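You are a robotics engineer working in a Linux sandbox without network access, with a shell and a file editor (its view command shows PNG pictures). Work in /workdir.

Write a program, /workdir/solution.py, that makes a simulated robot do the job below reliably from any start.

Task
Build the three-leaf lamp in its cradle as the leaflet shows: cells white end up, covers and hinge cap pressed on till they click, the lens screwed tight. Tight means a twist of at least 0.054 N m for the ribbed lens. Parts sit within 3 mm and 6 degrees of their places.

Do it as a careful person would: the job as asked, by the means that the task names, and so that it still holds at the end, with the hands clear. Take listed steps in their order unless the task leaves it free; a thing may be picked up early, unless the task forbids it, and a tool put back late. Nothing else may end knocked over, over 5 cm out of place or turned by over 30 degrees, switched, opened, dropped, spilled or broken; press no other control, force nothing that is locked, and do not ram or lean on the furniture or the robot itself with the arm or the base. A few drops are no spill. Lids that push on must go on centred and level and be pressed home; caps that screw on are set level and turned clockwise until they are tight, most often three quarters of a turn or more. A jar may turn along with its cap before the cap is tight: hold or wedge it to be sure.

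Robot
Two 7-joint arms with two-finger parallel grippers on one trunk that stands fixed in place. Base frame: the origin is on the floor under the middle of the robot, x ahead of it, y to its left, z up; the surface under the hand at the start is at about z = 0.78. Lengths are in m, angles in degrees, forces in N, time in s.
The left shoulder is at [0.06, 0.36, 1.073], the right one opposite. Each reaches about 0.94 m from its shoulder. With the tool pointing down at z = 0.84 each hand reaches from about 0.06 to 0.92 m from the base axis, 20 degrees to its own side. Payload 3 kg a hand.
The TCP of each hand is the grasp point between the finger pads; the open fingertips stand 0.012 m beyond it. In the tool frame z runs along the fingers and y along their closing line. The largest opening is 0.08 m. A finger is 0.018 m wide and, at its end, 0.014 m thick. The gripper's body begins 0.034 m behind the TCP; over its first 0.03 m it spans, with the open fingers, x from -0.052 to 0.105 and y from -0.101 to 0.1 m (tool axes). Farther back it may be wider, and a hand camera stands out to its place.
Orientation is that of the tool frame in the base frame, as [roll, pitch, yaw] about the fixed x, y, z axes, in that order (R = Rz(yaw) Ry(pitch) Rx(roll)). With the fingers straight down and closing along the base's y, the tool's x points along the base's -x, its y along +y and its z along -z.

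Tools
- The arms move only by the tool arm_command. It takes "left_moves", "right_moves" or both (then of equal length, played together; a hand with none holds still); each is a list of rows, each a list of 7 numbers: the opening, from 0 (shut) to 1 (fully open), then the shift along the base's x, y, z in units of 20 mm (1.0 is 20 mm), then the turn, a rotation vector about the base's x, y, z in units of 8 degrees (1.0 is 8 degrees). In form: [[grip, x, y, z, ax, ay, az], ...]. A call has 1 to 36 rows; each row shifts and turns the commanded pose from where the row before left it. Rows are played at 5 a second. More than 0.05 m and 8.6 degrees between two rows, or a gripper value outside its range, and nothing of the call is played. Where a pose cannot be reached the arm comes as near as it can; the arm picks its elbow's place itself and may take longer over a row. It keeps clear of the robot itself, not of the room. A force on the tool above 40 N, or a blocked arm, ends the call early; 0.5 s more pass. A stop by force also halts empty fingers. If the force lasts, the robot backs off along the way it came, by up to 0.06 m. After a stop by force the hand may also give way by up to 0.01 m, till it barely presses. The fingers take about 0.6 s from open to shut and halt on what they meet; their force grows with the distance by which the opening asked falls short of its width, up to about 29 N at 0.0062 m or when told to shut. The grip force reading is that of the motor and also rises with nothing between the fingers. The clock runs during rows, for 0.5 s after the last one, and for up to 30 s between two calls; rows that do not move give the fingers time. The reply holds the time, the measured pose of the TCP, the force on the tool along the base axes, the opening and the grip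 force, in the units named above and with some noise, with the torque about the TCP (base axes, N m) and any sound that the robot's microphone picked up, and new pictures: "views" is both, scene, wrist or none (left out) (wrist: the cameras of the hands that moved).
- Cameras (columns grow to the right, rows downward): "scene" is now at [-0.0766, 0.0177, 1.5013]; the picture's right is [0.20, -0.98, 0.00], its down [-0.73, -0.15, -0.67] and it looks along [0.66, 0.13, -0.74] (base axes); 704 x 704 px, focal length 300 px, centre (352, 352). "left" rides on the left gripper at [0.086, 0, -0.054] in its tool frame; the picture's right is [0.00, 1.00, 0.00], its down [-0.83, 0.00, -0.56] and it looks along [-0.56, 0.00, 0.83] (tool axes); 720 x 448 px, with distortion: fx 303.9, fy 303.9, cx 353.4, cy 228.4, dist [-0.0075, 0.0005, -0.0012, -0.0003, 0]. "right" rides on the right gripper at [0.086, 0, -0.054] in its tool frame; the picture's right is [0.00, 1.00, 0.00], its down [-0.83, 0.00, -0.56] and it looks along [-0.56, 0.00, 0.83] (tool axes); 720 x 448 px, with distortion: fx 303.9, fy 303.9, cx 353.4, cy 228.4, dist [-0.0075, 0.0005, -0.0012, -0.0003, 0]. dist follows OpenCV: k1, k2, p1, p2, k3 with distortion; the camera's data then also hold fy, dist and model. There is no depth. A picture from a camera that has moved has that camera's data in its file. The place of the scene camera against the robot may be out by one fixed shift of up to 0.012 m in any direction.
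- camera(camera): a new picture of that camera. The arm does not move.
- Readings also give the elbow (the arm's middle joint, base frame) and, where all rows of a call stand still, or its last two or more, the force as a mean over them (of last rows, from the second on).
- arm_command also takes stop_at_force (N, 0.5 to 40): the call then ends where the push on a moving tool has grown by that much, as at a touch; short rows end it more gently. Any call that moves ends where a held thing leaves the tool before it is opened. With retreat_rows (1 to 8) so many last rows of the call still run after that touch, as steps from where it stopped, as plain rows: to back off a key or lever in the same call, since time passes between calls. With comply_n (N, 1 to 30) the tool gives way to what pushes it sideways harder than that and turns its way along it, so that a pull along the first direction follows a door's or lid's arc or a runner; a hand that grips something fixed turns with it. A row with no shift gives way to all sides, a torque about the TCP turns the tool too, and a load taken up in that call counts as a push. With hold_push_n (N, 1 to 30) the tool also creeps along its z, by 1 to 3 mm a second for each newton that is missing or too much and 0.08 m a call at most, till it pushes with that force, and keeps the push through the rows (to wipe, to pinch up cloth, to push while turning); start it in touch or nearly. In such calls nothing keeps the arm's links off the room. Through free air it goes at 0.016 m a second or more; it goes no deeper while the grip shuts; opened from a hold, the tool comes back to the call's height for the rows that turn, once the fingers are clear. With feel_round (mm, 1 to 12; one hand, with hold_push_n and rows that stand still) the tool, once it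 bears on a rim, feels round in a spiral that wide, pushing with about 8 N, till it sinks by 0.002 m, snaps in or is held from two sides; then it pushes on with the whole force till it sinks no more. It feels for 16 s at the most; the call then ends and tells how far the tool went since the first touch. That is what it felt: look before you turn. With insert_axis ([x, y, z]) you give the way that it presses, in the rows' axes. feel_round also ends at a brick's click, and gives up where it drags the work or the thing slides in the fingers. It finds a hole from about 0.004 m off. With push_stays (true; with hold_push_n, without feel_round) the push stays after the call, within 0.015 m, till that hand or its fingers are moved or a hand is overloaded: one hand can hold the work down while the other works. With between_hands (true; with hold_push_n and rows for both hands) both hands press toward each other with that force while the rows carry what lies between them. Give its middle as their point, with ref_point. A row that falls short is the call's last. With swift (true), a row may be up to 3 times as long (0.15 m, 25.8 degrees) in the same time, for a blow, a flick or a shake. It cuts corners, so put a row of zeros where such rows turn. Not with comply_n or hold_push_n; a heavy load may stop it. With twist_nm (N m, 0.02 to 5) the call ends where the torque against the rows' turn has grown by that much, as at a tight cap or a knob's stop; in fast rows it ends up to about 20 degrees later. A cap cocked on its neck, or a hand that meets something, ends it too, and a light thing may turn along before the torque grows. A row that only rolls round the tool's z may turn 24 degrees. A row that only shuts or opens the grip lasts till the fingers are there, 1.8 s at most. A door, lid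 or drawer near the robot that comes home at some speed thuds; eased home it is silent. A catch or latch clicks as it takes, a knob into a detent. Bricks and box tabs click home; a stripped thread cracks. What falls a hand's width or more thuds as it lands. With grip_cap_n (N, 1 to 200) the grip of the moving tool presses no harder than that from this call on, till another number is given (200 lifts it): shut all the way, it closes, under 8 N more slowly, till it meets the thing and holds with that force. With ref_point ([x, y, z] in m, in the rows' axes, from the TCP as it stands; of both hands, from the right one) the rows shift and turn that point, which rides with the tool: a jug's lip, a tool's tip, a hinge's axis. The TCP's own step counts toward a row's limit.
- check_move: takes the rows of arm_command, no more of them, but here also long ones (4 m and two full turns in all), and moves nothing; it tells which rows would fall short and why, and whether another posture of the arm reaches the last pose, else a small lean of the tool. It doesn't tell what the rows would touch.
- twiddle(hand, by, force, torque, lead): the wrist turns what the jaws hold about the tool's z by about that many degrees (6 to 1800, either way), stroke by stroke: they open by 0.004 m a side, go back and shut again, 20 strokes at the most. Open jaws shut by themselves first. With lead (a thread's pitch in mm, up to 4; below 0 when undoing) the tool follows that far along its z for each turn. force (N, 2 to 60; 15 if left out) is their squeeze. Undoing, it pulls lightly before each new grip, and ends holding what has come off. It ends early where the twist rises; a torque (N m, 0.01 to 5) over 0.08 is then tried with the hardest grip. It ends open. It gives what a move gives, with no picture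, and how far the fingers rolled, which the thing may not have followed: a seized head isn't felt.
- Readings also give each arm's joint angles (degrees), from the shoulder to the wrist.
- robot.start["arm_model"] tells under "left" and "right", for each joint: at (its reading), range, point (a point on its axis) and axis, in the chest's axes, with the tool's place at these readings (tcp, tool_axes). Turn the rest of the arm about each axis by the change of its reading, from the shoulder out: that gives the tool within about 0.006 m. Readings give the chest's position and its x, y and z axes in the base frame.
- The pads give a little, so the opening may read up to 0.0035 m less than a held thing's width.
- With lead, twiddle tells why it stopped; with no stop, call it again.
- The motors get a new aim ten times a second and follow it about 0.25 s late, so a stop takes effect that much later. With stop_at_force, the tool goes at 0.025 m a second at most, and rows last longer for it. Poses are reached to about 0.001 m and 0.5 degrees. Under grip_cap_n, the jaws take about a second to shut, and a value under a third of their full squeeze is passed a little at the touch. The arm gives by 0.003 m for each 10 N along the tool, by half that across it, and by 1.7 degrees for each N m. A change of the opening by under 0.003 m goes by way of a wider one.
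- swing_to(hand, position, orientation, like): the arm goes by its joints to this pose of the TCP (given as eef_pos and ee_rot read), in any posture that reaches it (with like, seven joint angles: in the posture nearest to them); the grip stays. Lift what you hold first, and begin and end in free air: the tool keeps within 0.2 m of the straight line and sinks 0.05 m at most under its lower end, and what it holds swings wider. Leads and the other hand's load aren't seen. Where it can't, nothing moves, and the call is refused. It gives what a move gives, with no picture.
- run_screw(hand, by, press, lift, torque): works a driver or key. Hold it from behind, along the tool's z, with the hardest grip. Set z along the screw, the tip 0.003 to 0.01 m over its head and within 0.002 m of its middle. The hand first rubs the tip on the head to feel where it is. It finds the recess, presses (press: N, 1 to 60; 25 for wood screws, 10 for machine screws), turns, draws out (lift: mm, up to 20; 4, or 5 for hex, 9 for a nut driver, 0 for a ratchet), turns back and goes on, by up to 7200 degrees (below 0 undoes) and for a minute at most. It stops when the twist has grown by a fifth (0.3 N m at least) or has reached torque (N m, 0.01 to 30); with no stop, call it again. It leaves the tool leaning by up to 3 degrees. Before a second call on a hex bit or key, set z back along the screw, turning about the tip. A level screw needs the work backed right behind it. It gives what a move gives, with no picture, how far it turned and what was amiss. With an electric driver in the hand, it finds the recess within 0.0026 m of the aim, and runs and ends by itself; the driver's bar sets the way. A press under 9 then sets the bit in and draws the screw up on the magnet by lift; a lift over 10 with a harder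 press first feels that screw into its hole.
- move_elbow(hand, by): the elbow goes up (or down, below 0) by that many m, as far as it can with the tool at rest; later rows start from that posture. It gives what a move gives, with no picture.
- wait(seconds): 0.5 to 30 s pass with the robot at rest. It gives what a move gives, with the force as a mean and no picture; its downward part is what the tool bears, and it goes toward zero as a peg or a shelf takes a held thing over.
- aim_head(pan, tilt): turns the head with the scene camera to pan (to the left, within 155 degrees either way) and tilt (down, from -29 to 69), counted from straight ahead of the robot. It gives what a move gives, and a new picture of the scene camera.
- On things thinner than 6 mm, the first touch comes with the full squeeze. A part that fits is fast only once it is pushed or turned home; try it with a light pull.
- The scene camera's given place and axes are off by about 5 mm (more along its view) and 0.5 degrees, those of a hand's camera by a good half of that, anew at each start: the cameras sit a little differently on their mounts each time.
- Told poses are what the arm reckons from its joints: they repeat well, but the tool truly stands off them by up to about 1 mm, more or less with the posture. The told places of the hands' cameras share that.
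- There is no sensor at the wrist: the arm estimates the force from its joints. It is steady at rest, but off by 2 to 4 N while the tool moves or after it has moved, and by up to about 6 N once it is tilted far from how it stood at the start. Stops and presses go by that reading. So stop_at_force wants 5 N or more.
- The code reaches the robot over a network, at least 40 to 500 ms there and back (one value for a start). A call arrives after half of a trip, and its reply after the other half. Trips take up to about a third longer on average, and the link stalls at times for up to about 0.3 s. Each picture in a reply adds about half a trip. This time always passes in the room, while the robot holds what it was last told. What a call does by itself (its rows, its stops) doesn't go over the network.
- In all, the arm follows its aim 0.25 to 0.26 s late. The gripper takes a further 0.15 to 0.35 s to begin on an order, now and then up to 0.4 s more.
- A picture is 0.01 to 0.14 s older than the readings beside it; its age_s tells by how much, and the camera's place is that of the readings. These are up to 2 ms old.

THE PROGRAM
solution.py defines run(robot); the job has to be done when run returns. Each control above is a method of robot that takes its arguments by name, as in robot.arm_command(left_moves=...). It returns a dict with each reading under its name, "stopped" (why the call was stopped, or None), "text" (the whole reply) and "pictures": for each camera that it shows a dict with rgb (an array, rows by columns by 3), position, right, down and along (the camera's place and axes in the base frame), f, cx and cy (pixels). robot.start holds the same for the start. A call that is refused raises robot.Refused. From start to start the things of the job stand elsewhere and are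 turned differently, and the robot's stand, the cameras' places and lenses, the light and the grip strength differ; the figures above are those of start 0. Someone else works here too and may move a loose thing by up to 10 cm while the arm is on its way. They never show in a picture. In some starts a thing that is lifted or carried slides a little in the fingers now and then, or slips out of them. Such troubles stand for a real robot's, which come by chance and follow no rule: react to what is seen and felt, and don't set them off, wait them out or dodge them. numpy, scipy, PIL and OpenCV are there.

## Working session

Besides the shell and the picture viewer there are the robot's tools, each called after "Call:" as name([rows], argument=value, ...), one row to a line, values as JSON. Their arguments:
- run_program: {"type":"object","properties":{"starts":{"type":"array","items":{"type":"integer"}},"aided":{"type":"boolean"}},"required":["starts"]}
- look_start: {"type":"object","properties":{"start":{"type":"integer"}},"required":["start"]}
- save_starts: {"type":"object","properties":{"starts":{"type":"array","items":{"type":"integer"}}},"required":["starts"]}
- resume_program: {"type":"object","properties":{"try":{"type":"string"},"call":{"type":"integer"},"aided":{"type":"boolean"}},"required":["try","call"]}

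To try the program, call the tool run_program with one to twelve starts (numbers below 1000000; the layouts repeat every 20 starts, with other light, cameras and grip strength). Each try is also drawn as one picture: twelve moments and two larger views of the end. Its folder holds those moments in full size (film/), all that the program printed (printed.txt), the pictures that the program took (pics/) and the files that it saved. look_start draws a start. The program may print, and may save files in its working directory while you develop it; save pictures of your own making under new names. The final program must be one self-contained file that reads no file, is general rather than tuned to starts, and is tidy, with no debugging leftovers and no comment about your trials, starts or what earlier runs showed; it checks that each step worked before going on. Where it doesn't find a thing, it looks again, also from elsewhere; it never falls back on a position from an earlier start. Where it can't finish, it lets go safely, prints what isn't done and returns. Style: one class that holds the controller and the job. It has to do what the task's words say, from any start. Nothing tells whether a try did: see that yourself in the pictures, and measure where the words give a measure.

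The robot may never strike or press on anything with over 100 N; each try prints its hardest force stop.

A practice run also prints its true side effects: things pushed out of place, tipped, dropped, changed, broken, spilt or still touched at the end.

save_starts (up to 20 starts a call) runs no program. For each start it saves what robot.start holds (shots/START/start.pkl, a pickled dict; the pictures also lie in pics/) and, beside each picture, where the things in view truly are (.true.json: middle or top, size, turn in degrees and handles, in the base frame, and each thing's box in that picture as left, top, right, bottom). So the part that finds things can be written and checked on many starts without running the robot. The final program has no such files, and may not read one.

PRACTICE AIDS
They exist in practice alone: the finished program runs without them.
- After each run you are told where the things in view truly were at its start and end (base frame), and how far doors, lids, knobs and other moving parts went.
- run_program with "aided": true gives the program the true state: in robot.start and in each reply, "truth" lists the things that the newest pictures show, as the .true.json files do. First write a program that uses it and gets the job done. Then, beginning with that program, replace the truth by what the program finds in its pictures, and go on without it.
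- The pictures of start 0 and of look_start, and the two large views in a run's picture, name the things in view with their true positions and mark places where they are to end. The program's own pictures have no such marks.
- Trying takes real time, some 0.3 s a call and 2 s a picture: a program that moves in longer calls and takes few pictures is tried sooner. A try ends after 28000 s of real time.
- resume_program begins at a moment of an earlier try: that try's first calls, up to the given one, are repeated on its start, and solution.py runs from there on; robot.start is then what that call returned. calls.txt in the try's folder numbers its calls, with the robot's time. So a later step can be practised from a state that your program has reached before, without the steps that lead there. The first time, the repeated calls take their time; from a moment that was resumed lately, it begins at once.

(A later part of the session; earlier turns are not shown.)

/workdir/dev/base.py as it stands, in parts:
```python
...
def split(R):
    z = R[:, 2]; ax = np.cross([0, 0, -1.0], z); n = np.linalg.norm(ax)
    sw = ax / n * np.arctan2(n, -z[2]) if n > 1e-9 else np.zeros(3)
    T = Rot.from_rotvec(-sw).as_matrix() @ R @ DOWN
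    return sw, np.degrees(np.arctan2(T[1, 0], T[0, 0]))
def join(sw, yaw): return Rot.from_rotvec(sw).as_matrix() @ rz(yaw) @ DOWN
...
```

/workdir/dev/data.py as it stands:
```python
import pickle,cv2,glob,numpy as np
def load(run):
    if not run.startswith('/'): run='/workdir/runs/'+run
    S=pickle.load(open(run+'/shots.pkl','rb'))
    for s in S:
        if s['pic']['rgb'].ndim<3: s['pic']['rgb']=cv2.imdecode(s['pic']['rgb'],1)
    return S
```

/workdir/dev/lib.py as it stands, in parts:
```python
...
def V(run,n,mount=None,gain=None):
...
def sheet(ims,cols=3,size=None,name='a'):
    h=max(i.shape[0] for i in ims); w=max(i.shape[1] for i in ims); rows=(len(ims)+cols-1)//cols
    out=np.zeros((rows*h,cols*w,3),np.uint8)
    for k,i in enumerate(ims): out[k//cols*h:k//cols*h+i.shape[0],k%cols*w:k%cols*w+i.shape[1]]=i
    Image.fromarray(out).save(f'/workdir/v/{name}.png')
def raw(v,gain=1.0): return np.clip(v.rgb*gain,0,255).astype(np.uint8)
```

Call:
run_program(starts=[2,5,7,10,11,16], aided=true)

```text
start 2: the program ran to its end; ended at 787 s after 460 calls; force stops 0; side effects: none; picture: runs/027_start2/film.png
truly, at the start (base frame, m): orange hub middle [0.639, 0.16, 0.825], turned -70.0 degrees; purple cell middle [0.521, 0.344, 0.805], turned -85.0 degrees; grey leaf middle [0.713, 0.328, 0.791], turned -98.0 degrees; light strip middle [0.497, -0.255, 0.8], turned -90.0 degrees; purple cell middle [0.511, 0.131, 0.813], turned -100.0 degrees; grey leaf middle [0.575, 0.265, 0.794], turned 90.0 degrees; light strip middle [0.575, -0.255, 0.8], turned -90.0 degrees; purple cell middle [0.524, 0.088, 0.813], turned 2.0 degrees; grey leaf middle [0.653, 0.265, 0.794], turned 90.0 degrees; light strip middle [0.653, -0.255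, 0.8], turned -90.0 degrees; opal cover middle [0.462, -0.454, 0.791], turned 93.0 degrees; opal cover middle [0.575, -0.372, 0.794], turned -90.0 degrees; opal cover middle [0.671, -0.396, 0.794], turned -84.0 degrees; orange hinge cap middle [0.643, 0.046, 0.801], turned -90.0 degrees; ribbed lens middle [0.643, -0.142, 0.801], turned -90.0 degrees; lamp cradle middle [0.572, -0.05, 0.825], turned -90.0 degrees
truly, at the end (base frame, m): orange hub middle [0.548, -0.044, 0.833], turned 30.0 degrees; grey leaf middle [0.512, 0.02, 0.863], turned 120.0 degrees; grey leaf middle [0.631, -0.05, 0.863], turned -1.0 degrees; grey leaf middle [0.511, -0.118, 0.863], turned -120.0 degrees; opal cover middle [0.508, -0.123, 0.872], turned 60.0 degrees; opal cover middle [0.637, -0.05, 0.872], turned 179.0 degrees; opal cover middle [0.508, 0.025, 0.872], turned -60.0 degrees; orange hinge cap middle [0.551, -0.05, 0.881], turned -22.0 degrees; ribbed lens middle [0.551, -0.05, 0.901], turned -114.0 degrees; battery middle [0.488, -0.681, 0.793], turned -4.0 degrees; driver board middle [0.509, -0.7, 0.786], turned to -0.0 degrees (shut 0.0, open 170.0); driver board middle [0.562, -0.682, 0.786], turned to -0.0 degrees (shut 0.0, open 170.0); battery middle [0.587, -0.704, 0.793], turned 174.0 degrees; battery middle [0.651, -0.681, 0.793], turned 3.0 degrees; driver board middle [0.481, -0.798, 0.786], turned to -0.0 degrees (shut 0.0, open 170.0); driver board middle [0.627, -0.702, 0.786], turned to 0.0 degrees (shut 0.0, open 170.0)
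truly, parts that move: battery lead turns from 0 (shut) to 110 (open) degrees: -0 at the start, -0 to -0 on the way, -0 at the end; green press button slides from 0 (shut) to 5 (open) mm: -0 at the start, -0 to -0 on the way, -0 at the end; driver board turns from 0 (shut) to 170 (open) degrees: -0 at the start, -0 to -0 on the way, -0 at the end; driver board turns from 0 (shut) to 170 (open) degrees: -0 at the start, -0 to -0 on the way, -0 at the end; driver board turns from 0 (shut) to 170 (open) degrees: -0 at the start, -0 to -0 on the way, -0 at the end; driver board turns from 0 (shut) to 170 (open) degrees: 0 at the start, 0 to 0 on the way, 0 at the end
setback: the hub slipped out of the fingers
the lamp is built

start 5: the program ran to its end; ended at 684 s after 422 calls; force stops 0; side effects: none; picture: runs/027_start5/film.png
truly, at the start (base frame, m): orange hub middle [0.639, 0.26, 0.825], turned -70.0 degrees; purple cell middle [0.503, 0.295, 0.813], turned -90.0 degrees; grey leaf middle [0.472, 0.436, 0.794], turned 58.0 degrees; light strip middle [0.497, -0.155, 0.8], turned -90.0 degrees; purple cell middle [0.503, 0.25, 0.813], turned -90.0 degrees; grey leaf middle [0.575, 0.365, 0.794], turned 90.0 degrees; light strip middle [0.575, -0.155, 0.8], turned -90.0 degrees; purple cell middle [0.524, 0.204, 0.813], turned 100.0 degrees; grey leaf middle [0.728, 0.403, 0.786], turned 94.0 degrees; light strip middle [0.653, -0.155, 0.8], turned -90.0 degrees; opal cover middle [0.497, -0.272, 0.794], turned -90.0 degrees; opal cover middle [0.575, -0.272, 0.794], turned -90.0 degrees; opal cover middle [0.644, -0.357, 0.791], turned 97.0 degrees; orange hinge cap middle [0.643, 0.146, 0.801], turned -90.0 degrees; ribbed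 lens middle [0.748, -0.226, 0.793], turned -103.0 degrees; lamp cradle middle [0.572, 0.05, 0.825], turned -90.0 degrees
truly, at the end (base frame, m): orange hub middle [0.548, 0.056, 0.833], turned 30.0 degrees; grey leaf middle [0.631, 0.05, 0.863], turned 0.0 degrees; grey leaf middle [0.512, 0.12, 0.863], turned 120.0 degrees; grey leaf middle [0.511, -0.018, 0.863], turned -120.0 degrees; opal cover middle [0.637, 0.05, 0.872], turned -180.0 degrees; opal cover middle [0.509, 0.125, 0.872], turned -60.0 degrees; opal cover middle [0.508, -0.024, 0.872], turned 60.0 degrees; orange hinge cap middle [0.552, 0.05, 0.881], turned -106.0 degrees; ribbed lens middle [0.552, 0.05, 0.901], turned -42.0 degrees; battery middle [0.488, -0.58, 0.793], turned -4.0 degrees; driver board middle [0.509, -0.6, 0.786], turned to -0.0 degrees (shut 0.0, open 170.0); driver board middle [0.562, -0.582, 0.786], turned to -0.0 degrees (shut 0.0, open 170.0); battery middle [0.587, -0.604, 0.793], turned 174.0 degrees; driver board middle [0.482, -0.698, 0.786], turned to -0.0 degrees (shut 0.0, open 170.0); battery middle [0.509, -0.716, 0.793], turned -173.0 degrees; battery middle [0.563, -0.692, 0.793], turned 9.0 degrees
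truly, parts that move: battery lead turns from 0 (shut) to 110 (open) degrees: -0 at the start, -0 to -0 on the way, 0 at the end; green press button slides from 0 (shut) to 5 (open) mm: -0 at the start, -0 to -0 on the way, -0 at the end; driver board turns from 0 (shut) to 170 (open) degrees: -0 at the start, -0 to -0 on the way, -0 at the end; driver board turns from 0 (shut) to 170 (open) degrees: -0 at the start, -0 to -0 on the way, -0 at the end; driver board turns from 0 (shut) to 170 (open) degrees: -0 at the start, -0 to -0 on the way, -0 at the end
setback: the leaf is not where it was
the lamp is built

start 7: the program ran to its end; ended at 722 s after 404 calls; force stops 0; side effects: none; picture: runs/027_start7/film.png
truly, at the start (base frame, m): orange hub middle [0.639, 0.16, 0.825], turned -70.0 degrees; purple cell middle [0.503, 0.195, 0.813], turned -90.0 degrees; grey leaf middle [0.477, 0.326, 0.794], turned -129.0 degrees; light strip middle [0.497, -0.255, 0.8], turned -90.0 degrees; purple cell middle [0.503, 0.15, 0.813], turned -90.0 degrees; grey leaf middle [0.585, 0.328, 0.794], turned -73.0 degrees; light strip middle [0.575, -0.255, 0.8], turned -90.0 degrees; purple cell middle [0.535, 0.099, 0.813], turned 118.0 degrees; grey leaf middle [0.678, 0.332, 0.794], turned -102.0 degrees; light strip middle [0.653, -0.255, 0.8], turned -90.0 degrees; opal cover middle [0.459, -0.371, 0.794], turned -5.0 degrees; opal cover middle [0.617, -0.504, 0.786], turned 167.0 degrees; opal cover middle [0.721, -0.336, 0.791], turned -18.0 degrees; orange hinge cap middle [0.643, 0.046, 0.801], turned -90.0 degrees; ribbed lens middle [0.558, -0.424, 0.801], turned -54.0 degrees; lamp leaflet middle [0.807, 0.023, 0.913], turned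 -90.0 degrees
truly, at the end (base frame, m): orange hub middle [0.548, -0.044, 0.833], turned 29.0 degrees; grey leaf middle [0.631, -0.05, 0.863], turned -1.0 degrees; grey leaf middle [0.511, -0.118, 0.863], turned -120.0 degrees; grey leaf middle [0.512, 0.02, 0.863], turned 120.0 degrees; opal cover middle [0.508, -0.124, 0.872], turned 60.0 degrees; opal cover middle [0.509, 0.025, 0.872], turned -60.0 degrees; opal cover middle [0.637, -0.051, 0.872], turned -1.0 degrees; orange hinge cap middle [0.551, -0.05, 0.881], turned -23.0 degrees; ribbed lens middle [0.551, -0.05, 0.901], turned -14.0 degrees; battery middle [0.488, -0.68, 0.793], turned -4.0 degrees; driver board middle [0.509, -0.7, 0.786], turned to -0.0 degrees (shut 0.0, open 170.0); driver board middle [0.562, -0.682, 0.786], turned to -0.0 degrees (shut 0.0, open 170.0); battery middle [0.587, -0.704, 0.793], turned 174.0 degrees; battery middle [0.651, -0.68, 0.793], turned 3.0 degrees
truly, parts that move: battery lead turns from 0 (shut) to 110 (open) degrees: -0 at the start, -0 to -0 on the way, -0 at the end; green press button slides from 0 (shut) to 5 (open) mm: -0 at the start, -0 to -0 on the way, -0 at the end; driver board turns from 0 (shut) to 170 (open) degrees: -0 at the start, -0 to -0 on the way, -0 at the end; driver board turns from 0 (shut) to 170 (open) degrees: -0 at the start, -0 to -0 on the way, -0 at the end; driver board turns from 0 (shut) to 170 (open) degrees: -0 at the start, -0 to -0 on the way, -0 at the end
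the lamp is built

start 10: the program ran to its end; ended at 696 s after 404 calls; force stops 0; side effects: none; picture: runs/027_start10/film.png
truly, at the start (base frame, m): orange hub middle [0.6, 0.154, 0.825], turned -107.0 degrees; purple cell middle [0.62, 0.258, 0.813], turned -143.0 degrees; grey leaf middle [0.466, 0.336, 0.794], turned -61.0 degrees; light strip middle [0.497, -0.255, 0.8], turned -90.0 degrees; purple cell middle [0.503, 0.15, 0.813], turned -90.0 degrees; grey leaf middle [0.575, 0.265, 0.794], turned 90.0 degrees; light strip middle [0.575, -0.255, 0.8], turned -90.0 degrees; purple cell middle [0.503, 0.105, 0.813], turned -90.0 degrees; grey leaf middle [0.696, 0.268, 0.794], turned 33.0 degrees; light strip middle [0.653, -0.255, 0.8], turned -90.0 degrees; opal cover middle [0.501, -0.442, 0.792], turned -32.0 degrees; opal cover middle [0.596, -0.443, 0.793], turned 68.0 degrees; opal cover middle [0.704, -0.443, 0.79], turned 8.0 degrees; orange hinge cap middle [0.643, 0.046, 0.801], turned -90.0 degrees; ribbed lens middle [0.643, -0.142, 0.801], turned -90.0 degrees; lamp cradle middle [0.572, -0.05, 0.825], turned -90.0 degrees
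truly, at the end (base frame, m): orange hub middle [0.547, -0.055, 0.833], turned 151.0 degrees; grey leaf middle [0.63, -0.05, 0.863], turned 0.0 degrees; grey leaf middle [0.511, 0.02, 0.863], turned 120.0 degrees; grey leaf middle [0.511, -0.118, 0.863], turned -120.0 degrees; opal cover middle [0.637, -0.05, 0.872], turned 0.0 degrees; opal cover middle [0.508, 0.025, 0.872], turned 120.0 degrees; opal cover middle [0.508, -0.124, 0.872], turned 60.0 degrees; orange hinge cap middle [0.551, -0.05, 0.881], turned -20.0 degrees; ribbed lens middle [0.551, -0.05, 0.901], turned -116.0 degrees; battery middle [0.488, -0.68, 0.793], turned -4.0 degrees; driver board middle [0.509, -0.7, 0.786], turned to -0.0 degrees (shut 0.0, open 170.0); driver board middle [0.562, -0.682, 0.786], turned to -0.0 degrees (shut 0.0, open 170.0); battery middle [0.587, -0.704, 0.793], turned 174.0 degrees; battery middle [0.651, -0.68, 0.793], turned 3.0 degrees
truly, parts that move: battery lead turns from 0 (shut) to 110 (open) degrees: -0 at the start, -0 to -0 on the way, -0 at the end; green press button slides from 0 (shut) to 5 (open) mm: -0 at the start, -0 to -0 on the way, -0 at the end; driver board turns from 0 (shut) to 170 (open) degrees: -0 at the start, -0 to -0 on the way, -0 at the end; driver board turns from 0 (shut) to 170 (open) degrees: -0 at the start, -0 to -0 on the way, -0 at the end; driver board turns from 0 (shut) to 170 (open) degrees: -0 at the start, -0 to -0 on the way, -0 at the end
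the lamp is built

start 11: the program ran to its end; ended at 686 s after 424 calls; force stops 0; side effects: none; picture: runs/027_start11/film.png
truly, at the start (base frame, m): orange hub middle [0.589, 0.26, 0.825], turned -70.0 degrees; purple cell middle [0.401, 0.506, 0.805], turned -140.0 degrees; grey leaf middle [0.697, 0.472, 0.787], turned -7.0 degrees; light strip middle [0.447, -0.155, 0.8], turned -90.0 degrees; purple cell middle [0.453, 0.25, 0.813], turned -90.0 degrees; grey leaf middle [0.48, 0.396, 0.794], turned 98.0 degrees; light strip middle [0.525, -0.155, 0.8], turned -90.0 degrees; purple cell middle [0.488, 0.194, 0.813], turned 17.0 degrees; grey leaf middle [0.603, 0.365, 0.794], turned 90.0 degrees; light strip middle [0.603, -0.155, 0.8], turned -90.0 degrees; opal cover middle [0.486, -0.361, 0.791], turned 87.0 degrees; opal cover middle [0.672, -0.257, 0.791], turned -154.0 degrees; opal cover middle [0.652, -0.387, 0.786], turned 165.0 degrees; orange hinge cap middle [0.593, 0.146, 0.801], turned -90.0 degrees; ribbed lens middle [0.593, -0.042, 0.801], turned -90.0 degrees; lamp leaflet middle [0.757, 0.062, 0.913], turned -90.0 degrees
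truly, at the end (base frame, m): orange hub middle [0.498, 0.056, 0.833], turned 31.0 degrees; grey leaf middle [0.462, 0.119, 0.863], turned 119.0 degrees; grey leaf middle [0.581, 0.049, 0.863], turned -1.0 degrees; grey leaf middle [0.461, -0.019, 0.863], turned -121.0 degrees; opal cover middle [0.458, -0.024, 0.872], turned 59.0 degrees; opal cover middle [0.459, 0.125, 0.872], turned -61.0 degrees; opal cover middle [0.587, 0.049, 0.872], turned 179.0 degrees; orange hinge cap middle [0.501, 0.05, 0.881], turned -37.0 degrees; ribbed lens middle [0.501, 0.05, 0.901], turned -131.0 degrees; battery middle [0.438, -0.581, 0.793], turned -4.0 degrees; driver board middle [0.459, -0.6, 0.786], turned to -0.0 degrees (shut 0.0, open 170.0); driver board middle [0.512, -0.582, 0.786], turned to -0.0 degrees (shut 0.0, open 170.0); battery middle [0.537, -0.604, 0.793], turned 174.0 degrees; driver board middle [0.431, -0.698, 0.786], turned to -0.0 degrees (shut 0.0, open 170.0); battery middle [0.459, -0.716, 0.793], turned -173.0 degrees; battery middle [0.513, -0.692, 0.793], turned 9.0 degrees
truly, parts that move: press ram slides from 0 (shut) to 105 (open) mm: 0 at the start, 0 to 0 on the way, 0 at the end; battery lead turns from 0 (shut) to 110 (open) degrees: -0 at the start, -0 to -0 on the way, -0 at the end; green press button slides from 0 (shut) to 5 (open) mm: -0 at the start, -0 to -0 on the way, -0 at the end; driver board turns from 0 (shut) to 170 (open) degrees: -0 at the start, -0 to -0 on the way, -0 at the end; driver board turns from 0 (shut) to 170 (open) degrees: -0 at the start, -0 to -0 on the way, -0 at the end; driver board turns from 0 (shut) to 170 (open) degrees: -0 at the start, -0 to -0 on the way, -0 at the end; driver board turns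 from 0 (shut) to 170 (open) degrees: -0 at the start, -0 to -0 on the way, -0 at the end
the lamp is built

start 16: the program ran to its end; ended at 703 s after 414 calls; force stops 0; side effects: none; picture: runs/027_start16/film.png
truly, at the start (base frame, m): orange hub middle [0.589, 0.21, 0.825], turned -70.0 degrees; purple cell middle [0.469, 0.415, 0.787], turned 179.0 degrees; grey leaf middle [0.447, 0.315, 0.794], turned 90.0 degrees; light strip middle [0.447, -0.205, 0.8], turned -90.0 degrees; purple cell middle [0.453, 0.2, 0.813], turned -90.0 degrees; grey leaf middle [0.525, 0.315, 0.794], turned 90.0 degrees; light strip middle [0.525, -0.205, 0.8], turned -90.0 degrees; purple cell middle [0.453, 0.155, 0.813], turned -90.0 degrees; grey leaf middle [0.609, 0.387, 0.794], turned 72.0 degrees; light strip middle [0.603, -0.205, 0.8], turned -90.0 degrees; opal cover middle [0.419, -0.358, 0.794], turned -33.0 degrees; opal cover middle [0.53, -0.389, 0.793], turned -113.0 degrees; opal cover middle [0.63, -0.367, 0.794], turned -35.0 degrees; orange hinge cap middle [0.593, 0.096, 0.801], turned -90.0 degrees; ribbed lens middle [0.593, -0.092, 0.801], turned -90.0 degrees; press ram middle [0.876, -0.446, 1.079], slid to 0.0 (shut 0.0, open 0.105)
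truly, at the end (base frame, m): orange hub middle [0.498, 0.006, 0.833], turned 30.0 degrees; grey leaf middle [0.581, 0.0, 0.863], turned 0.0 degrees; grey leaf middle [0.461, -0.068, 0.863], turned -120.0 degrees; grey leaf middle [0.462, 0.07, 0.863], turned 120.0 degrees; opal cover middle [0.587, 0.0, 0.872], turned 0.0 degrees; opal cover middle [0.458, -0.073, 0.872], turned -120.0 degrees; opal cover middle [0.459, 0.075, 0.872], turned 120.0 degrees; orange hinge cap middle [0.501, 0.001, 0.881], turned -114.0 degrees; ribbed lens middle [0.501, 0.001, 0.901], turned -82.0 degrees; battery middle [0.438, -0.63, 0.793], turned -4.0 degrees; driver board middle [0.459, -0.65, 0.786], turned to -0.0 degrees (shut 0.0, open 170.0); driver board middle [0.512, -0.632, 0.786], turned to -0.0 degrees (shut 0.0, open 170.0); battery middle [0.537, -0.654, 0.793], turned 174.0 degrees; battery middle [0.601, -0.63, 0.793], turned 3.0 degrees; driver board middle [0.577, -0.652, 0.786], turned to 0.0 degrees (shut 0.0, open 170.0); driver board middle [0.432, -0.748, 0.786], turned to -0.0 degrees (shut 0.0, open 170.0)
truly, parts that move: press ram slides from 0 (shut) to 105 (open) mm: 0 at the start, 0 to 0 on the way, 0 at the end; battery lead turns from 0 (shut) to 110 (open) degrees: -0 at the start, -0 to -0 on the way, -0 at the end; green press button slides from 0 (shut) to 5 (open) mm: -0 at the start, -0 to -0 on the way, -0 at the end; driver board turns from 0 (shut) to 170 (open) degrees: -0 at the start, -0 to -0 on the way, -0 at the end; driver board turns from 0 (shut) to 170 (open) degrees: -0 at the start, -0 to -0 on the way, -0 at the end; driver board turns from 0 (shut) to 170 (open) degrees: -0 at the start, -0 to -0 on the way, -0 at the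 end; driver board turns from 0 (shut) to 170 (open) degrees: 0 at the start, 0 to 0 on the way, 0 at the end; driver board turns from 0 (shut) to 170 (open) degrees: -0 at the start, -0 to -0 on the way, -0 at the end
the lamp is built
```

```bash
cd /workdir && cat > dev/sum.py <<'EOF'
import sys,glob,re
for d in sorted(glob.glob(f'/workdir/runs/{sys.argv[1]}_*')):
    L=open(d+'/log.txt').read().split('\n'); out=[]; cur=None; n=0
    for l in L:
        if l.startswith('== '):
            if n>7: out.append(f'{cur}:{n} held')
            cur=re.sub(r"[ '()]",'',l[3:l.index(' call')]).replace('install',''); n=0
        n+=l.startswith('   held')
        for k in('SETBACK','press','hand over','set down','drag','no plan','refused','miss'):
            if l.strip().startswith(k) : out.append(f'{cur}:{l.strip()[:60] if k in("SETBACK","refused") else k}')
    rolled=re.findall(r"fingers rolled: ([-\d.]+)",'\n'.join(L))
    mis=[(float(a),float(b)) for a,b in re.findall(r"misfit ([-\d.]+) ([-\d.]+)",'\n'.join(L))]
    mer=[float(a) for a in re.findall(r"inspect v\d+ ([\d.]+)",'\n'.join(L))]
    print(d[14:],out,'| rolled',rolled,'| worst misfit %.1f %.1f merit %.2f'%(max(m[0] for m in mis),max(m[1] for m in mis),min(mer)) if mis else '',L[-2])
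EOF
python dev/sum.py 027; grep -B12 -A16 SETBACK runs/027_start2/log.txt | cut -c1-200
```

```text
027_start10 [] | rolled ['709.0', '2.0'] | worst misfit 1.4 0.9 merit 0.60 end call 404 t 696.1 cpu 102
027_start11 ['cover,2:press', 'cover,2:12 held'] | rolled ['719.0', '3.0'] | worst misfit 2.7 1.4 merit 0.58 end call 424 t 686.4 cpu 97
027_start16 ['cell,0:hand over'] | rolled ['699.0', '2.0'] | worst misfit 1.7 1.4 merit 0.57 end call 414 t 702.9 cpu 152
027_start2 ['hub,0:miss', 'hub,0:SETBACK the hub slipped out of the fingers call 37 v 15', 'cell,0:press', 'leaf,1:9 held', 'leaf,2:14 held', 'strip,1:9 held'] | rolled ['709.0', '2.0'] | worst misfit 2.9 3.5 merit 0.61 end call 460 t 786.9 cpu 109
027_start5 ['leaf,1:SETBACK the leaf is not where it was call 153 v 55'] | rolled ['709.0', '9.0', '2.0'] | worst misfit 1.3 2.2 merit 0.53 end call 422 t 684.4 cpu 118
027_start7 [] | rolled ['695.0', '3.0'] | worst misfit 1.4 0.6 merit 0.55 end call 404 t 721.6 cpu 106
   leaf 0.91 (653.2 271.9 787.8 | yaw -90.3 tilt 0.0)
   leaf 0.89 (710.2 321.0 787.8 | yaw 81.7 tilt 0.0)
   lens 0.84 (643.1 -143.5 787.7 | yaw 2.0 tilt 0.0)
   cell 0.79 (511.6 130.1 787.9 | yaw 0.7 tilt 0.0)
   cell 0.72 (524.8 86.8 787.9 | yaw 0.7 tilt 0.0)
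== install ('hub', 0) call 26 t 42.8 cpu 30 v 12
  located v14 hub 0.94 flat (633.9 157.9 788.1 | yaw 20.2 tilt 0.1) e-t [0.9 0.1 0.6] y-70.0 t0
  plan direct left cost 2.25 grip [-2.3 -3.9 56. ] [-0. -0. -1.] cam 0.5 twist [0. 0. 0.] w 56 open 70 drop 0 cpu 0
   #35 arm_command left [633.3 154.2 843.9] F [0.7, 0.9, 1.0] w 0.07 stop: None heard: None
  grasp v15 (633.8 158.0 788.4 | yaw 20.1 tilt 0.2) e-t [0.8 0.1 0.9] y-70.0 t0 width 54.8
   #37 arm_command left [632.5 154.2 884.3] F [1.0, 1.1, -0.8] w 0.0 stop: stopped in row 3 (left hand): the held thing left the tool heard: None
   miss [-0.4  0.6  0.1] [0.1 0.2 0.3] goal [632.9 153.6 884.2] lean/yaw [ 0.1 -0.2  0. ] -100 [5.3, 25.3, 15.0, 114.3, -10.0, 41.7, -73.7] [1.0, 1.1, -0.8] w 0.0
  SETBACK the hub slipped out of the fingers call 37 v 15
  located v19 hub 0.94 flat (633.5 157.7 788.0 | yaw 18.7 tilt 0.1) e-t [0.5 0.8 0.5] y-71.0 t0
  plan direct left cost 2.26 grip [-2.3 -3.9 56. ] [-0. -0. -1.] cam 0.5 twist [0. 0. 0.] w 56 open 70 drop 0 cpu 0
   #52 arm_command left [632.3 152.3 844.3] F [-1.4, -0.6, -0.2] w 0.07 stop: None heard: None
  grasp v20 (633.3 157.4 788.6 | yaw 18.7 tilt 0.2) e-t [0.4 0.4 1.1] y-71.0 t0 width 54.8
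   held v21 change [ 0.3 -0.  -0.2  0.6 -0.5  0.2] to place (0.2 0.9 54.1 | yaw -0.6 tilt 0.9) e-t [ 0.9 -0.4  1. ] y29.0 t1 bias [-0.2  0.1  0.2] hub [0. 0. 0.]
   held v22 change [ 0. -0. -0. -0.  0.  0.] to place (0.3 -0.2 31.5 | yaw -0.3 tilt 0.1) e-t [ 0.1 -0.2  0.5] y30.0 t0 bias [-0.2  0.1  0.1] hub [0. 0. 0.]
   held v23 change [-0.  -0.   0.   0.  -0.   0.1] to place (0.1 -0.3 28.9 | yaw 0.1 tilt 0.2) e-t [ 0.2 -0.3  0.9] y30.0 t0 bias [-0.3 -0.  -0.2] hub [0. 0. 0.]
   #62 arm_command left [556.6 -49.9 852.7] F [-0.5, 0.4, 0.2] w 0.0548 stop: stopped in row 2 (left hand): F heard: None
   held v24 change [ 0.1 -0.   0.1 -0.   0.5  0.1] to place (0.4 0.2 -0.0 | yaw 0.1 tilt 0.4) e-t [-0.  -0.3 -0.1] y30.0 t0 bias [-0.4  0.  -0.3] hub [0. 0. 0.]
  inspect v25 0.61 (-0.3 -0.4 0.1 | yaw 0.1 tilt 0.4) misfit 0.5 0.3 e-t [ 0.4 -0.5  1.1] y30.0 t0 bias [-0.2  0.2 -0.1] hub [0. 0. 0.]
== install ('cell', 0) call 67 t 134.8 cpu 39 v 25
  located v27 cell 1.00 flat (522.0 344.1 779.9 | yaw -2.7 tilt 0.1) e-t [ 1.   0.1 -0.9] y-85.0 t0
  plan direct left cost 2.13 grip [ 0. -0. 44.] [-0.  0. -1.] cam 0.3 twist [ 0.  0. -0.] w 14 open 28 drop 10 cpu 2
   #76 arm_command left [521.7 343.7 824.1] F [0.7, 1.4, 0.8] w 0.0283 stop: None heard: None
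  grasp v28 (521.7 343.9 780.2 | yaw -155.0 tilt 0.1) e-t [ 0.8 -0.1 -0.6] y-85.0 t0 width 13.2
   held v29 change [-0.2 -0.  -0.7 -0.1  1.4  0.1] to place (-0.1 -0.4 64.5 | yaw 0.1 tilt 1.4) e-t [ 0.6 -0.4  0.3] y-125.0 t1 bias [-0.   0.2 -0.1] hub [-0.2  0.2  0.1]
```

View /workdir/runs/027_start2/film.png

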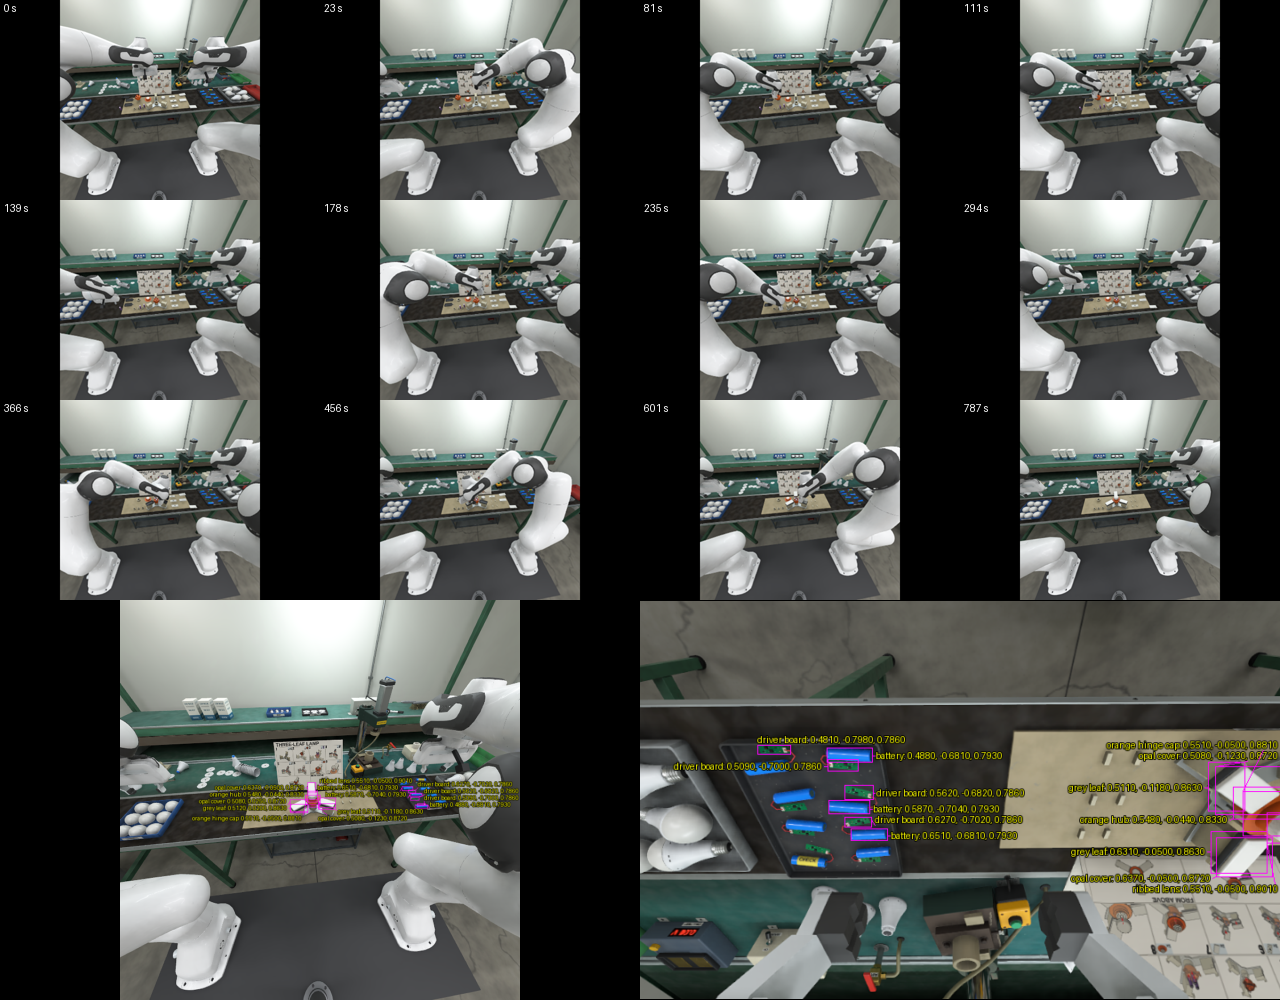

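```bash
cd /workdir && cat > dev/sec.sh <<'EOF'
#!/bin/bash
# sec.sh run kind index
awk -v k="== install ('$2', $3)" 'index($0,"== ")==1{on=(index($0,k)==1)} on' /workdir/runs/$1/log.txt | sed -e 's/change \[[^]]*\] //' -e 's/stopped in row [0-9]* ([a-z]* hand): //' -e 's/arm_command //' | cut -c1-${4:-170}
EOF
chmod +x dev/sec.sh; dev/sec.sh 027_start2 cell 0 | tail -6; dev/sec.sh 027_start2 leaf 2; dev/sec.sh 027_start11 cover 2
```

```text
   #86 left [559.3 -37.4 885.6] F [-1.2, 1.7, 1.1] w 0.0132 stop: None heard: None
   held v32 to place (0.2 -0.6 9.8 | yaw -0.2 tilt 1.0) e-t [0.  1.  0.6] y-125.0 t2 bias [-0.1 -0.1 -0.2] hub [0.2 0.2 0. ]
  inspect v33 0.80 (0.4 -2.8 3.3 | yaw 0.2 tilt 1.8) misfit 2.9 3.5 e-t [0.8 2.3 2.6] y-125.0 t1 bias [0.1 0.2 0.2] hub [-1.   0.8 -0.2]
  press [560.1 -35.  883.8] 10
   #93 left [560.8 -35.6 894.4] F [-1.0, 0.7, 1.2] w 0.0 stop: F heard: None
  inspect v35 0.67 (-0.3 0.2 0.6 | yaw -0.0 tilt 0.2) misfit 0.5 0.7 e-t [-0.1  0.  -0.1] y-125.0 t1 bias [0.3 0.  0. ] hub [-1.1  0.9 -0.2]
== install ('leaf', 2) call 204 t 336.6 cpu 68 v 72
  located v74 leaf 1.01 flat (653.7 272.3 787.7 | yaw -89.8 tilt 0.0) e-t [0.7 1.  0.2] y90.0 t0
  plan direct left cost 2.97 grip [ 0.  -0.  14.5] [-0.  0. -1.] cam 1.0 twist [0. 0. 0.] w 40 open 54 drop 0 cpu 0
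   #213 left [653.7 272.2 802.8] F [0.6, 1.3, 0.2] w 0.0539 stop: None heard: None
  grasp v75 (653.2 272.8 788.2 | yaw -89.9 tilt 0.1) e-t [0.2 1.5 0.8] y90.0 t0 width 39.4
   held v76 to place (-0.3 -1.9 35.0 | yaw -0.1 tilt 0.3) e-t [ 0.7 -0.9  0.6] y-121.0 t0 bias [0.3 0.1 0.1] hub [ 0.3  0.1 -0.1]
   held v77 to place (-0.3 -0.8 12.9 | yaw 0.5 tilt 0.4) e-t [ 0.7 -0.4  0.4] y-120.0 t0 bias [0.4 0.2 0.1] hub [ 0.3  0.1 -0. ]
   held v78 to place (0.1 -0.7 9.8 | yaw 0.1 tilt 0.1) e-t [0.8 0.  1.3] y-121.0 t0 bias [0.3 0.3 0.2] hub [ 0.4  0.3 -0.2]
   held v79 to place (0.1 -0.6 10.0 | yaw 0.1 tilt 0.2) e-t [0.8 0.1 1.6] y-121.0 t0 bias [0.2 0.4 0.3] hub [ 0.4  0.2 -0.1]
   held v80 to place (0.1 -0.7 10.0 | yaw 0.1 tilt 0.1) e-t [0.8 0.1 1.6] y-121.0 t0 bias [0.2 0.4 0.3] hub [ 0.3  0.2 -0.1]
   held v81 to place (0.2 -0.7 10.0 | yaw 0.1 tilt 0.1) e-t [0.8 0.1 1.6] y-121.0 t0 bias [0.2 0.4 0.3] hub [ 0.3  0.2 -0.1]
   #229 left [ 508.7 -125.2  877.4] F [-0.6, -1.1, 0.2] w 0.0394 stop: F heard: None
   held v82 to place (-0.3 -0.5 6.7 | yaw 0.1 tilt 4.5) e-t [0.1 0.4 0.7] y-121.0 t4 bias [0.2 0.4 0.3] hub [-1.2  0.5  0.7]
   held v83 to place (-0.3 -0.7 19.3 | yaw 0.1 tilt 4.5) e-t [0.2 0.3 1.3] y-121.0 t4 bias [0.2 0.4 0.5] hub [-0.9  0.3  0.7]
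   held v84 to place (1.2 -0.3 13.7 | yaw 0.0 tilt 0.4) e-t [1.  0.2 1.3] y-121.0 t0 bias [0.3 0.3 0.6] hub [-1.1 -0.1  1.5]
   held v85 to place (0.9 -0.3 10.0 | yaw 0.0 tilt 0.3) e-t [ 0.9 -0.1  1.6] y-121.0 t0 bias [0.3 0.3 0.6] hub [-0.8 -0.1  1.5]
   held v86 to place (1.2 -0.4 9.2 | yaw 0.1 tilt 0.3) e-t [1.1 0.1 1.8] y-121.0 t0 bias [0.3 0.3 0.6] hub [-0.2  0.9 -0.4]
   held v87 to place (1.1 -0.3 10.3 | yaw 0.0 tilt 0.3) e-t [1.  0.1 1.9] y-121.0 t0 bias [0.2 0.4 0.7] hub [-0.3  0.9 -0.4]
   held v88 to place (1.0 -0.1 8.8 | yaw 0.0 tilt 0.3) e-t [0.7 0.1 1.4] y-121.0 t0 bias [0.2 0.4 0.7] hub [-0.9 -0.4  1.7]
   #243 left [ 510.2 -123.4  871.3] F [0.2, -0.5, 0.5] w 0.0394 stop: F heard: None
   held v89 to place (0.9 -0.8 1.0 | yaw 0.4 tilt 0.2) e-t [ 0.2 -0.3  1.5] y-120.0 t0 bias [0.2 0.4 0.7] hub [-1.1  0.1  1.6]
  inspect v90 0.80 (-0.4 -0.7 0.5 | yaw 0.2 tilt 0.3) misfit 1.0 0.8 e-t [ 0.9 -0.5  1. ] y-120.0 t0 bias [0.3 0.2 0.6] hub [-0.5  0.3  0.3]
== install ('cover', 2) call 321 t 463.1 cpu 79 v 110
  located v112 cover 0.95  (486.1 -360.1 785.3 | yaw 86.8 tilt 7.1) e-t [0.3 0.1 0.8] y87.0 t7
  plan direct right cost 1.79 grip [-0.  0. 17.] [ 0.  0. -1.] cam -1.0 twist [0. 0. 0.] w 40 open 54 drop 0 cpu 0
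   #330 right [ 486.7 -361.4  801.7] F [1.0, -0.7, -1.3] w 0.0538 stop: None heard: None
  grasp v113 (486.0 -360.1 785.2 | yaw 86.8 tilt 6.3) e-t [0.1 0.2 0.6] y87.0 t7 width 39.3
   held v114 to place (0.3 0.6 32.4 | yaw 0.8 tilt 2.3) e-t [0.3 0.6 0.9] y60.0 t3 bias [-0.  -0.1  0.8] hub [0.3 0.2 0. ]
   held v115 to place (-0.6 0.1 9.9 | yaw -0.2 tilt 0.3) e-t [0.5 0.5 1.3] y59.0 t1 bias [-0.1  0.   0.9] hub [0.3 0.2 0. ]
   held v116 to place (-0.5 0.1 6.7 | yaw -0.3 tilt 0.4) e-t [0.6 0.6 1.1] y59.0 t1 bias [-0.   0.   0.7] hub [0.3 0.2 0. ]
   #340 right [459.6 -24.2 882.5] F [0.3, 0.0, 2.1] w 0.0393 stop: F heard: None
   held v117 to place (0.2 -0.7 1.4 | yaw -0.3 tilt 0.4) e-t [0.7 0.9 0.8] y59.0 t0 bias [ 0.1 -0.2  0.6] hub [0.3 0.2 0. ]
   held v118 to place (0.1 -0.8 14.4 | yaw -0.3 tilt 0.4) e-t [0.7 0.7 0.9] y59.0 t0 bias [ 0.  -0.3  0.6] hub [0.3 0.2 0. ]
   held v119 to place (-0.0 -0.1 9.8 | yaw -0.3 tilt 0.4) e-t [-0.   1.   1.3] y59.0 t0 bias [-0.1 -0.1  0.7] hub [0.3 0.2 0. ]
   held v120 to place (0.3 -0.5 6.2 | yaw -0.3 tilt 0.1) e-t [0.5 1.  0.7] y59.0 t0 bias [-0.3  0.   0.5] hub [0.3 0.2 0. ]
   #348 right [459.9 -23.7 882.6] F [-0.4, 2.7, 1.9] w 0.039 stop: F heard: None
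   held v121 to place (0.9 -0.7 1.1 | yaw -0.5 tilt 0.1) e-t [0.9 0.5 0.6] y59.0 t0 bias [-0.  -0.2  0.3] hub [-0.6  1.   0.8]
   #350 right [460.3 -24.  895.9] F [-0.6, 0.7, -1.9] w 0.039 stop: None heard: snap
   held v122 to place (0.9 -1.0 14.7 | yaw -0.4 tilt 0.2) e-t [0.2 0.4 1.2] y59.0 t0 bias [-0.1  0.   0.6] hub [-0.6  1.   0.8]
   held v123 to place (0.9 0.1 9.3 | yaw -0.5 tilt 0.2) e-t [0.3 0.9 0.8] y59.0 t0 bias [-0.1 -0.2  0.5] hub [-0.6  1.   0.8]
   held v124 to place (1.3 -0.4 6.2 | yaw -0.5 tilt 0.2) e-t [0.9 1.  0.6] y59.0 t0 bias [ 0.2 -0.   0.3] hub [-0.6  1.   0.8]
   #356 right [459.8 -23.  882.4] F [-1.1, 0.8, 3.4] w 0.039 stop: F heard: pop
   held v125 to place (1.6 -0.1 0.9 | yaw -0.4 tilt 0.2) e-t [0.8 0.4 0.4] y59.0 t0 bias [-0.   0.   0.3] hub [-0.6  1.   0.8]
  inspect v126 0.94 (-0.2 -0.4 -0.0 | yaw 1.1 tilt 0.2) misfit 1.3 0.2 e-t [-0.   0.6  0.5] y60.0 t0 bias [0.1 0.1 0.4] hub [-0.6  1.   0.8]
  press [460.  -23.4 879. ] 30
   #363 right [460.5 -22.9 890.7] F [-1.3, -0.2, 4.4] w 0.0 stop: F heard: snap
  inspect v128 0.97 (-0.7 -0.2 0.7 | yaw 0.6 tilt 1.3) misfit 1.1 1.4 e-t [0.  0.2 1.1] y60.0 t0 bias [ 0.2 -0.1  0.5] hub [-0.5  0.4  0.5]
```

```bash
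cd /workdir/dev && cat > t44.py <<'EOF'
from lib import *
ims=[]
for n in (120,121,122,124,125,126):
    v=V('027_start11',n); ims.append(raw(v)[40:400,140:600])
    print(n,v.d['call'],[(t['name'].split()[-1],t['centre'],t.get('tilt')) for t in v.truth if t['name'].split()[-1] in('leaf','cover','strip') and abs(t['centre'][1]+0.02)<0.02 and t['centre'][2]>0.84])
sheet(ims,3)
EOF
python t44.py; sed -n 346,358p ../runs/027_start11/calls.txt; grep -h -o "heard: [a-z].*" ../runs/02[3-7]*/log.txt | sort | uniq -c
```

```text
120 347 [('leaf', [0.462, -0.019, 0.863], 0), ('strip', [0.459, -0.024, 0.862], 0), ('cover', [0.459, -0.025, 0.878], 0)]
121 349 [('leaf', [0.463, -0.019, 0.863], 0), ('strip', [0.459, -0.024, 0.862], 0), ('cover', [0.459, -0.024, 0.873], 0)]
122 351 [('leaf', [0.463, -0.019, 0.877], 0), ('strip', [0.459, -0.024, 0.876], 0), ('cover', [0.46, -0.024, 0.886], 0)]
124 355 [('leaf', [0.463, -0.018, 0.869], 0), ('strip', [0.459, -0.023, 0.868], 0), ('cover', [0.459, -0.024, 0.878], 0)]
125 357 [('leaf', [0.462, -0.018, 0.863], 0), ('strip', [0.459, -0.023, 0.862], 0), ('cover', [0.459, -0.023, 0.873], 0)]
126 361 [('leaf', [0.462, -0.018, 0.863], 0), ('strip', [0.459, -0.024, 0.862], 0), ('cover', [0.46, -0.024, 0.872], 0)]
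346 495.1 s arm_command
347 495.2 s camera
348 497.0 s arm_command
349 497.2 s camera
350 498.7 s arm_command
351 498.8 s camera
352 500.7 s arm_command
353 500.8 s camera
354 502.3 s arm_command
355 502.5 s camera
356 504.5 s arm_command
357 504.6 s camera
358 506.2 s arm_command
      3 heard: pop
      1 heard: pop, pop
     65 heard: snap
```

View /workdir/v/a.png

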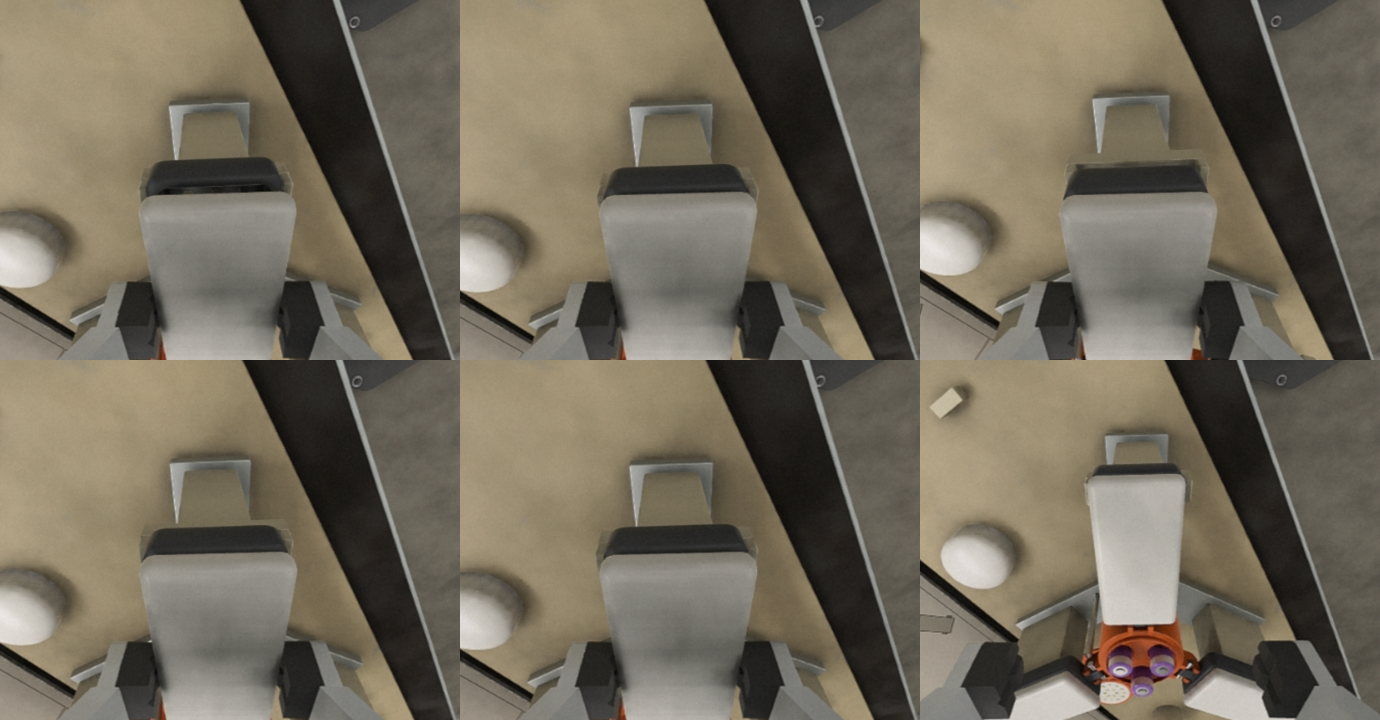

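```bash
cd /workdir && for f in $(grep -l "heard: pop" runs/0[12]*/log.txt); do echo $f; awk 'index($0,"== ")==1{cur=$0} /heard: pop/{print "   ",cur; print $0}' $f | cut -c1-220; done; grep -h -A1 "heard: snap" runs/02[3-7]*/log.txt | grep inspect | awk '{for(i=1;i<=NF;i++) if($i=="misfit") print $(i+2)}' | sort -n | tr '\n' ' '
```

```text
runs/023_start1/log.txt
    == install ('cover', 2) call 314 t 512.9 cpu 83 v 99
   #334 arm_command right [608.4 -74.6 881.6] F [1.2, 0.5, 1.5] w 0.0472 stop: None heard: pop
runs/024_start6/log.txt
    == install ('cap', 0) call 348 t 489.1 cpu 85 v 118
   #369 arm_command left [451.7 147.3 890.5] F [1.1, 1.5, 0.3] w 0.061 stop: None heard: pop, pop
runs/024_start9/log.txt
    == install ('cap', 0) call 342 t 476.4 cpu 78 v 116
   #364 arm_command left [652.6  -1.9 889.4] F [2.0, 1.5, -0.2] w 0.0604 stop: None heard: pop
runs/027_start11/log.txt
    == install ('cover', 2) call 321 t 463.1 cpu 79 v 110
   #356 arm_command right [459.8 -23.  882.4] F [-1.1, 0.8, 3.4] w 0.039 stop: stopped in row 2 (right hand): F heard: pop
-0.5 -0.4 -0.3 -0.3 -0.3 -0.3 -0.2 -0.2 -0.2 -0.2 -0.2 -0.1 -0.1 -0.1 -0.1 -0.1 -0.1 -0.1 -0.0 -0.0 -0.0 -0.0 -0.0 0.0 0.0 0.0 0.1 0.1 0.1 0.1 0.1 0.1 0.1 0.1 0.1 0.1 0.1 0.1 0.1 0.1 0.2 0.2 0.2 0.2 0.2 0.2 0.2 0.2 0.2 0.2 0.3 0.3 0.3 0.4 0.4 0.4 0.4 0.5 0.7 0.7 0.8 1.4 
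```

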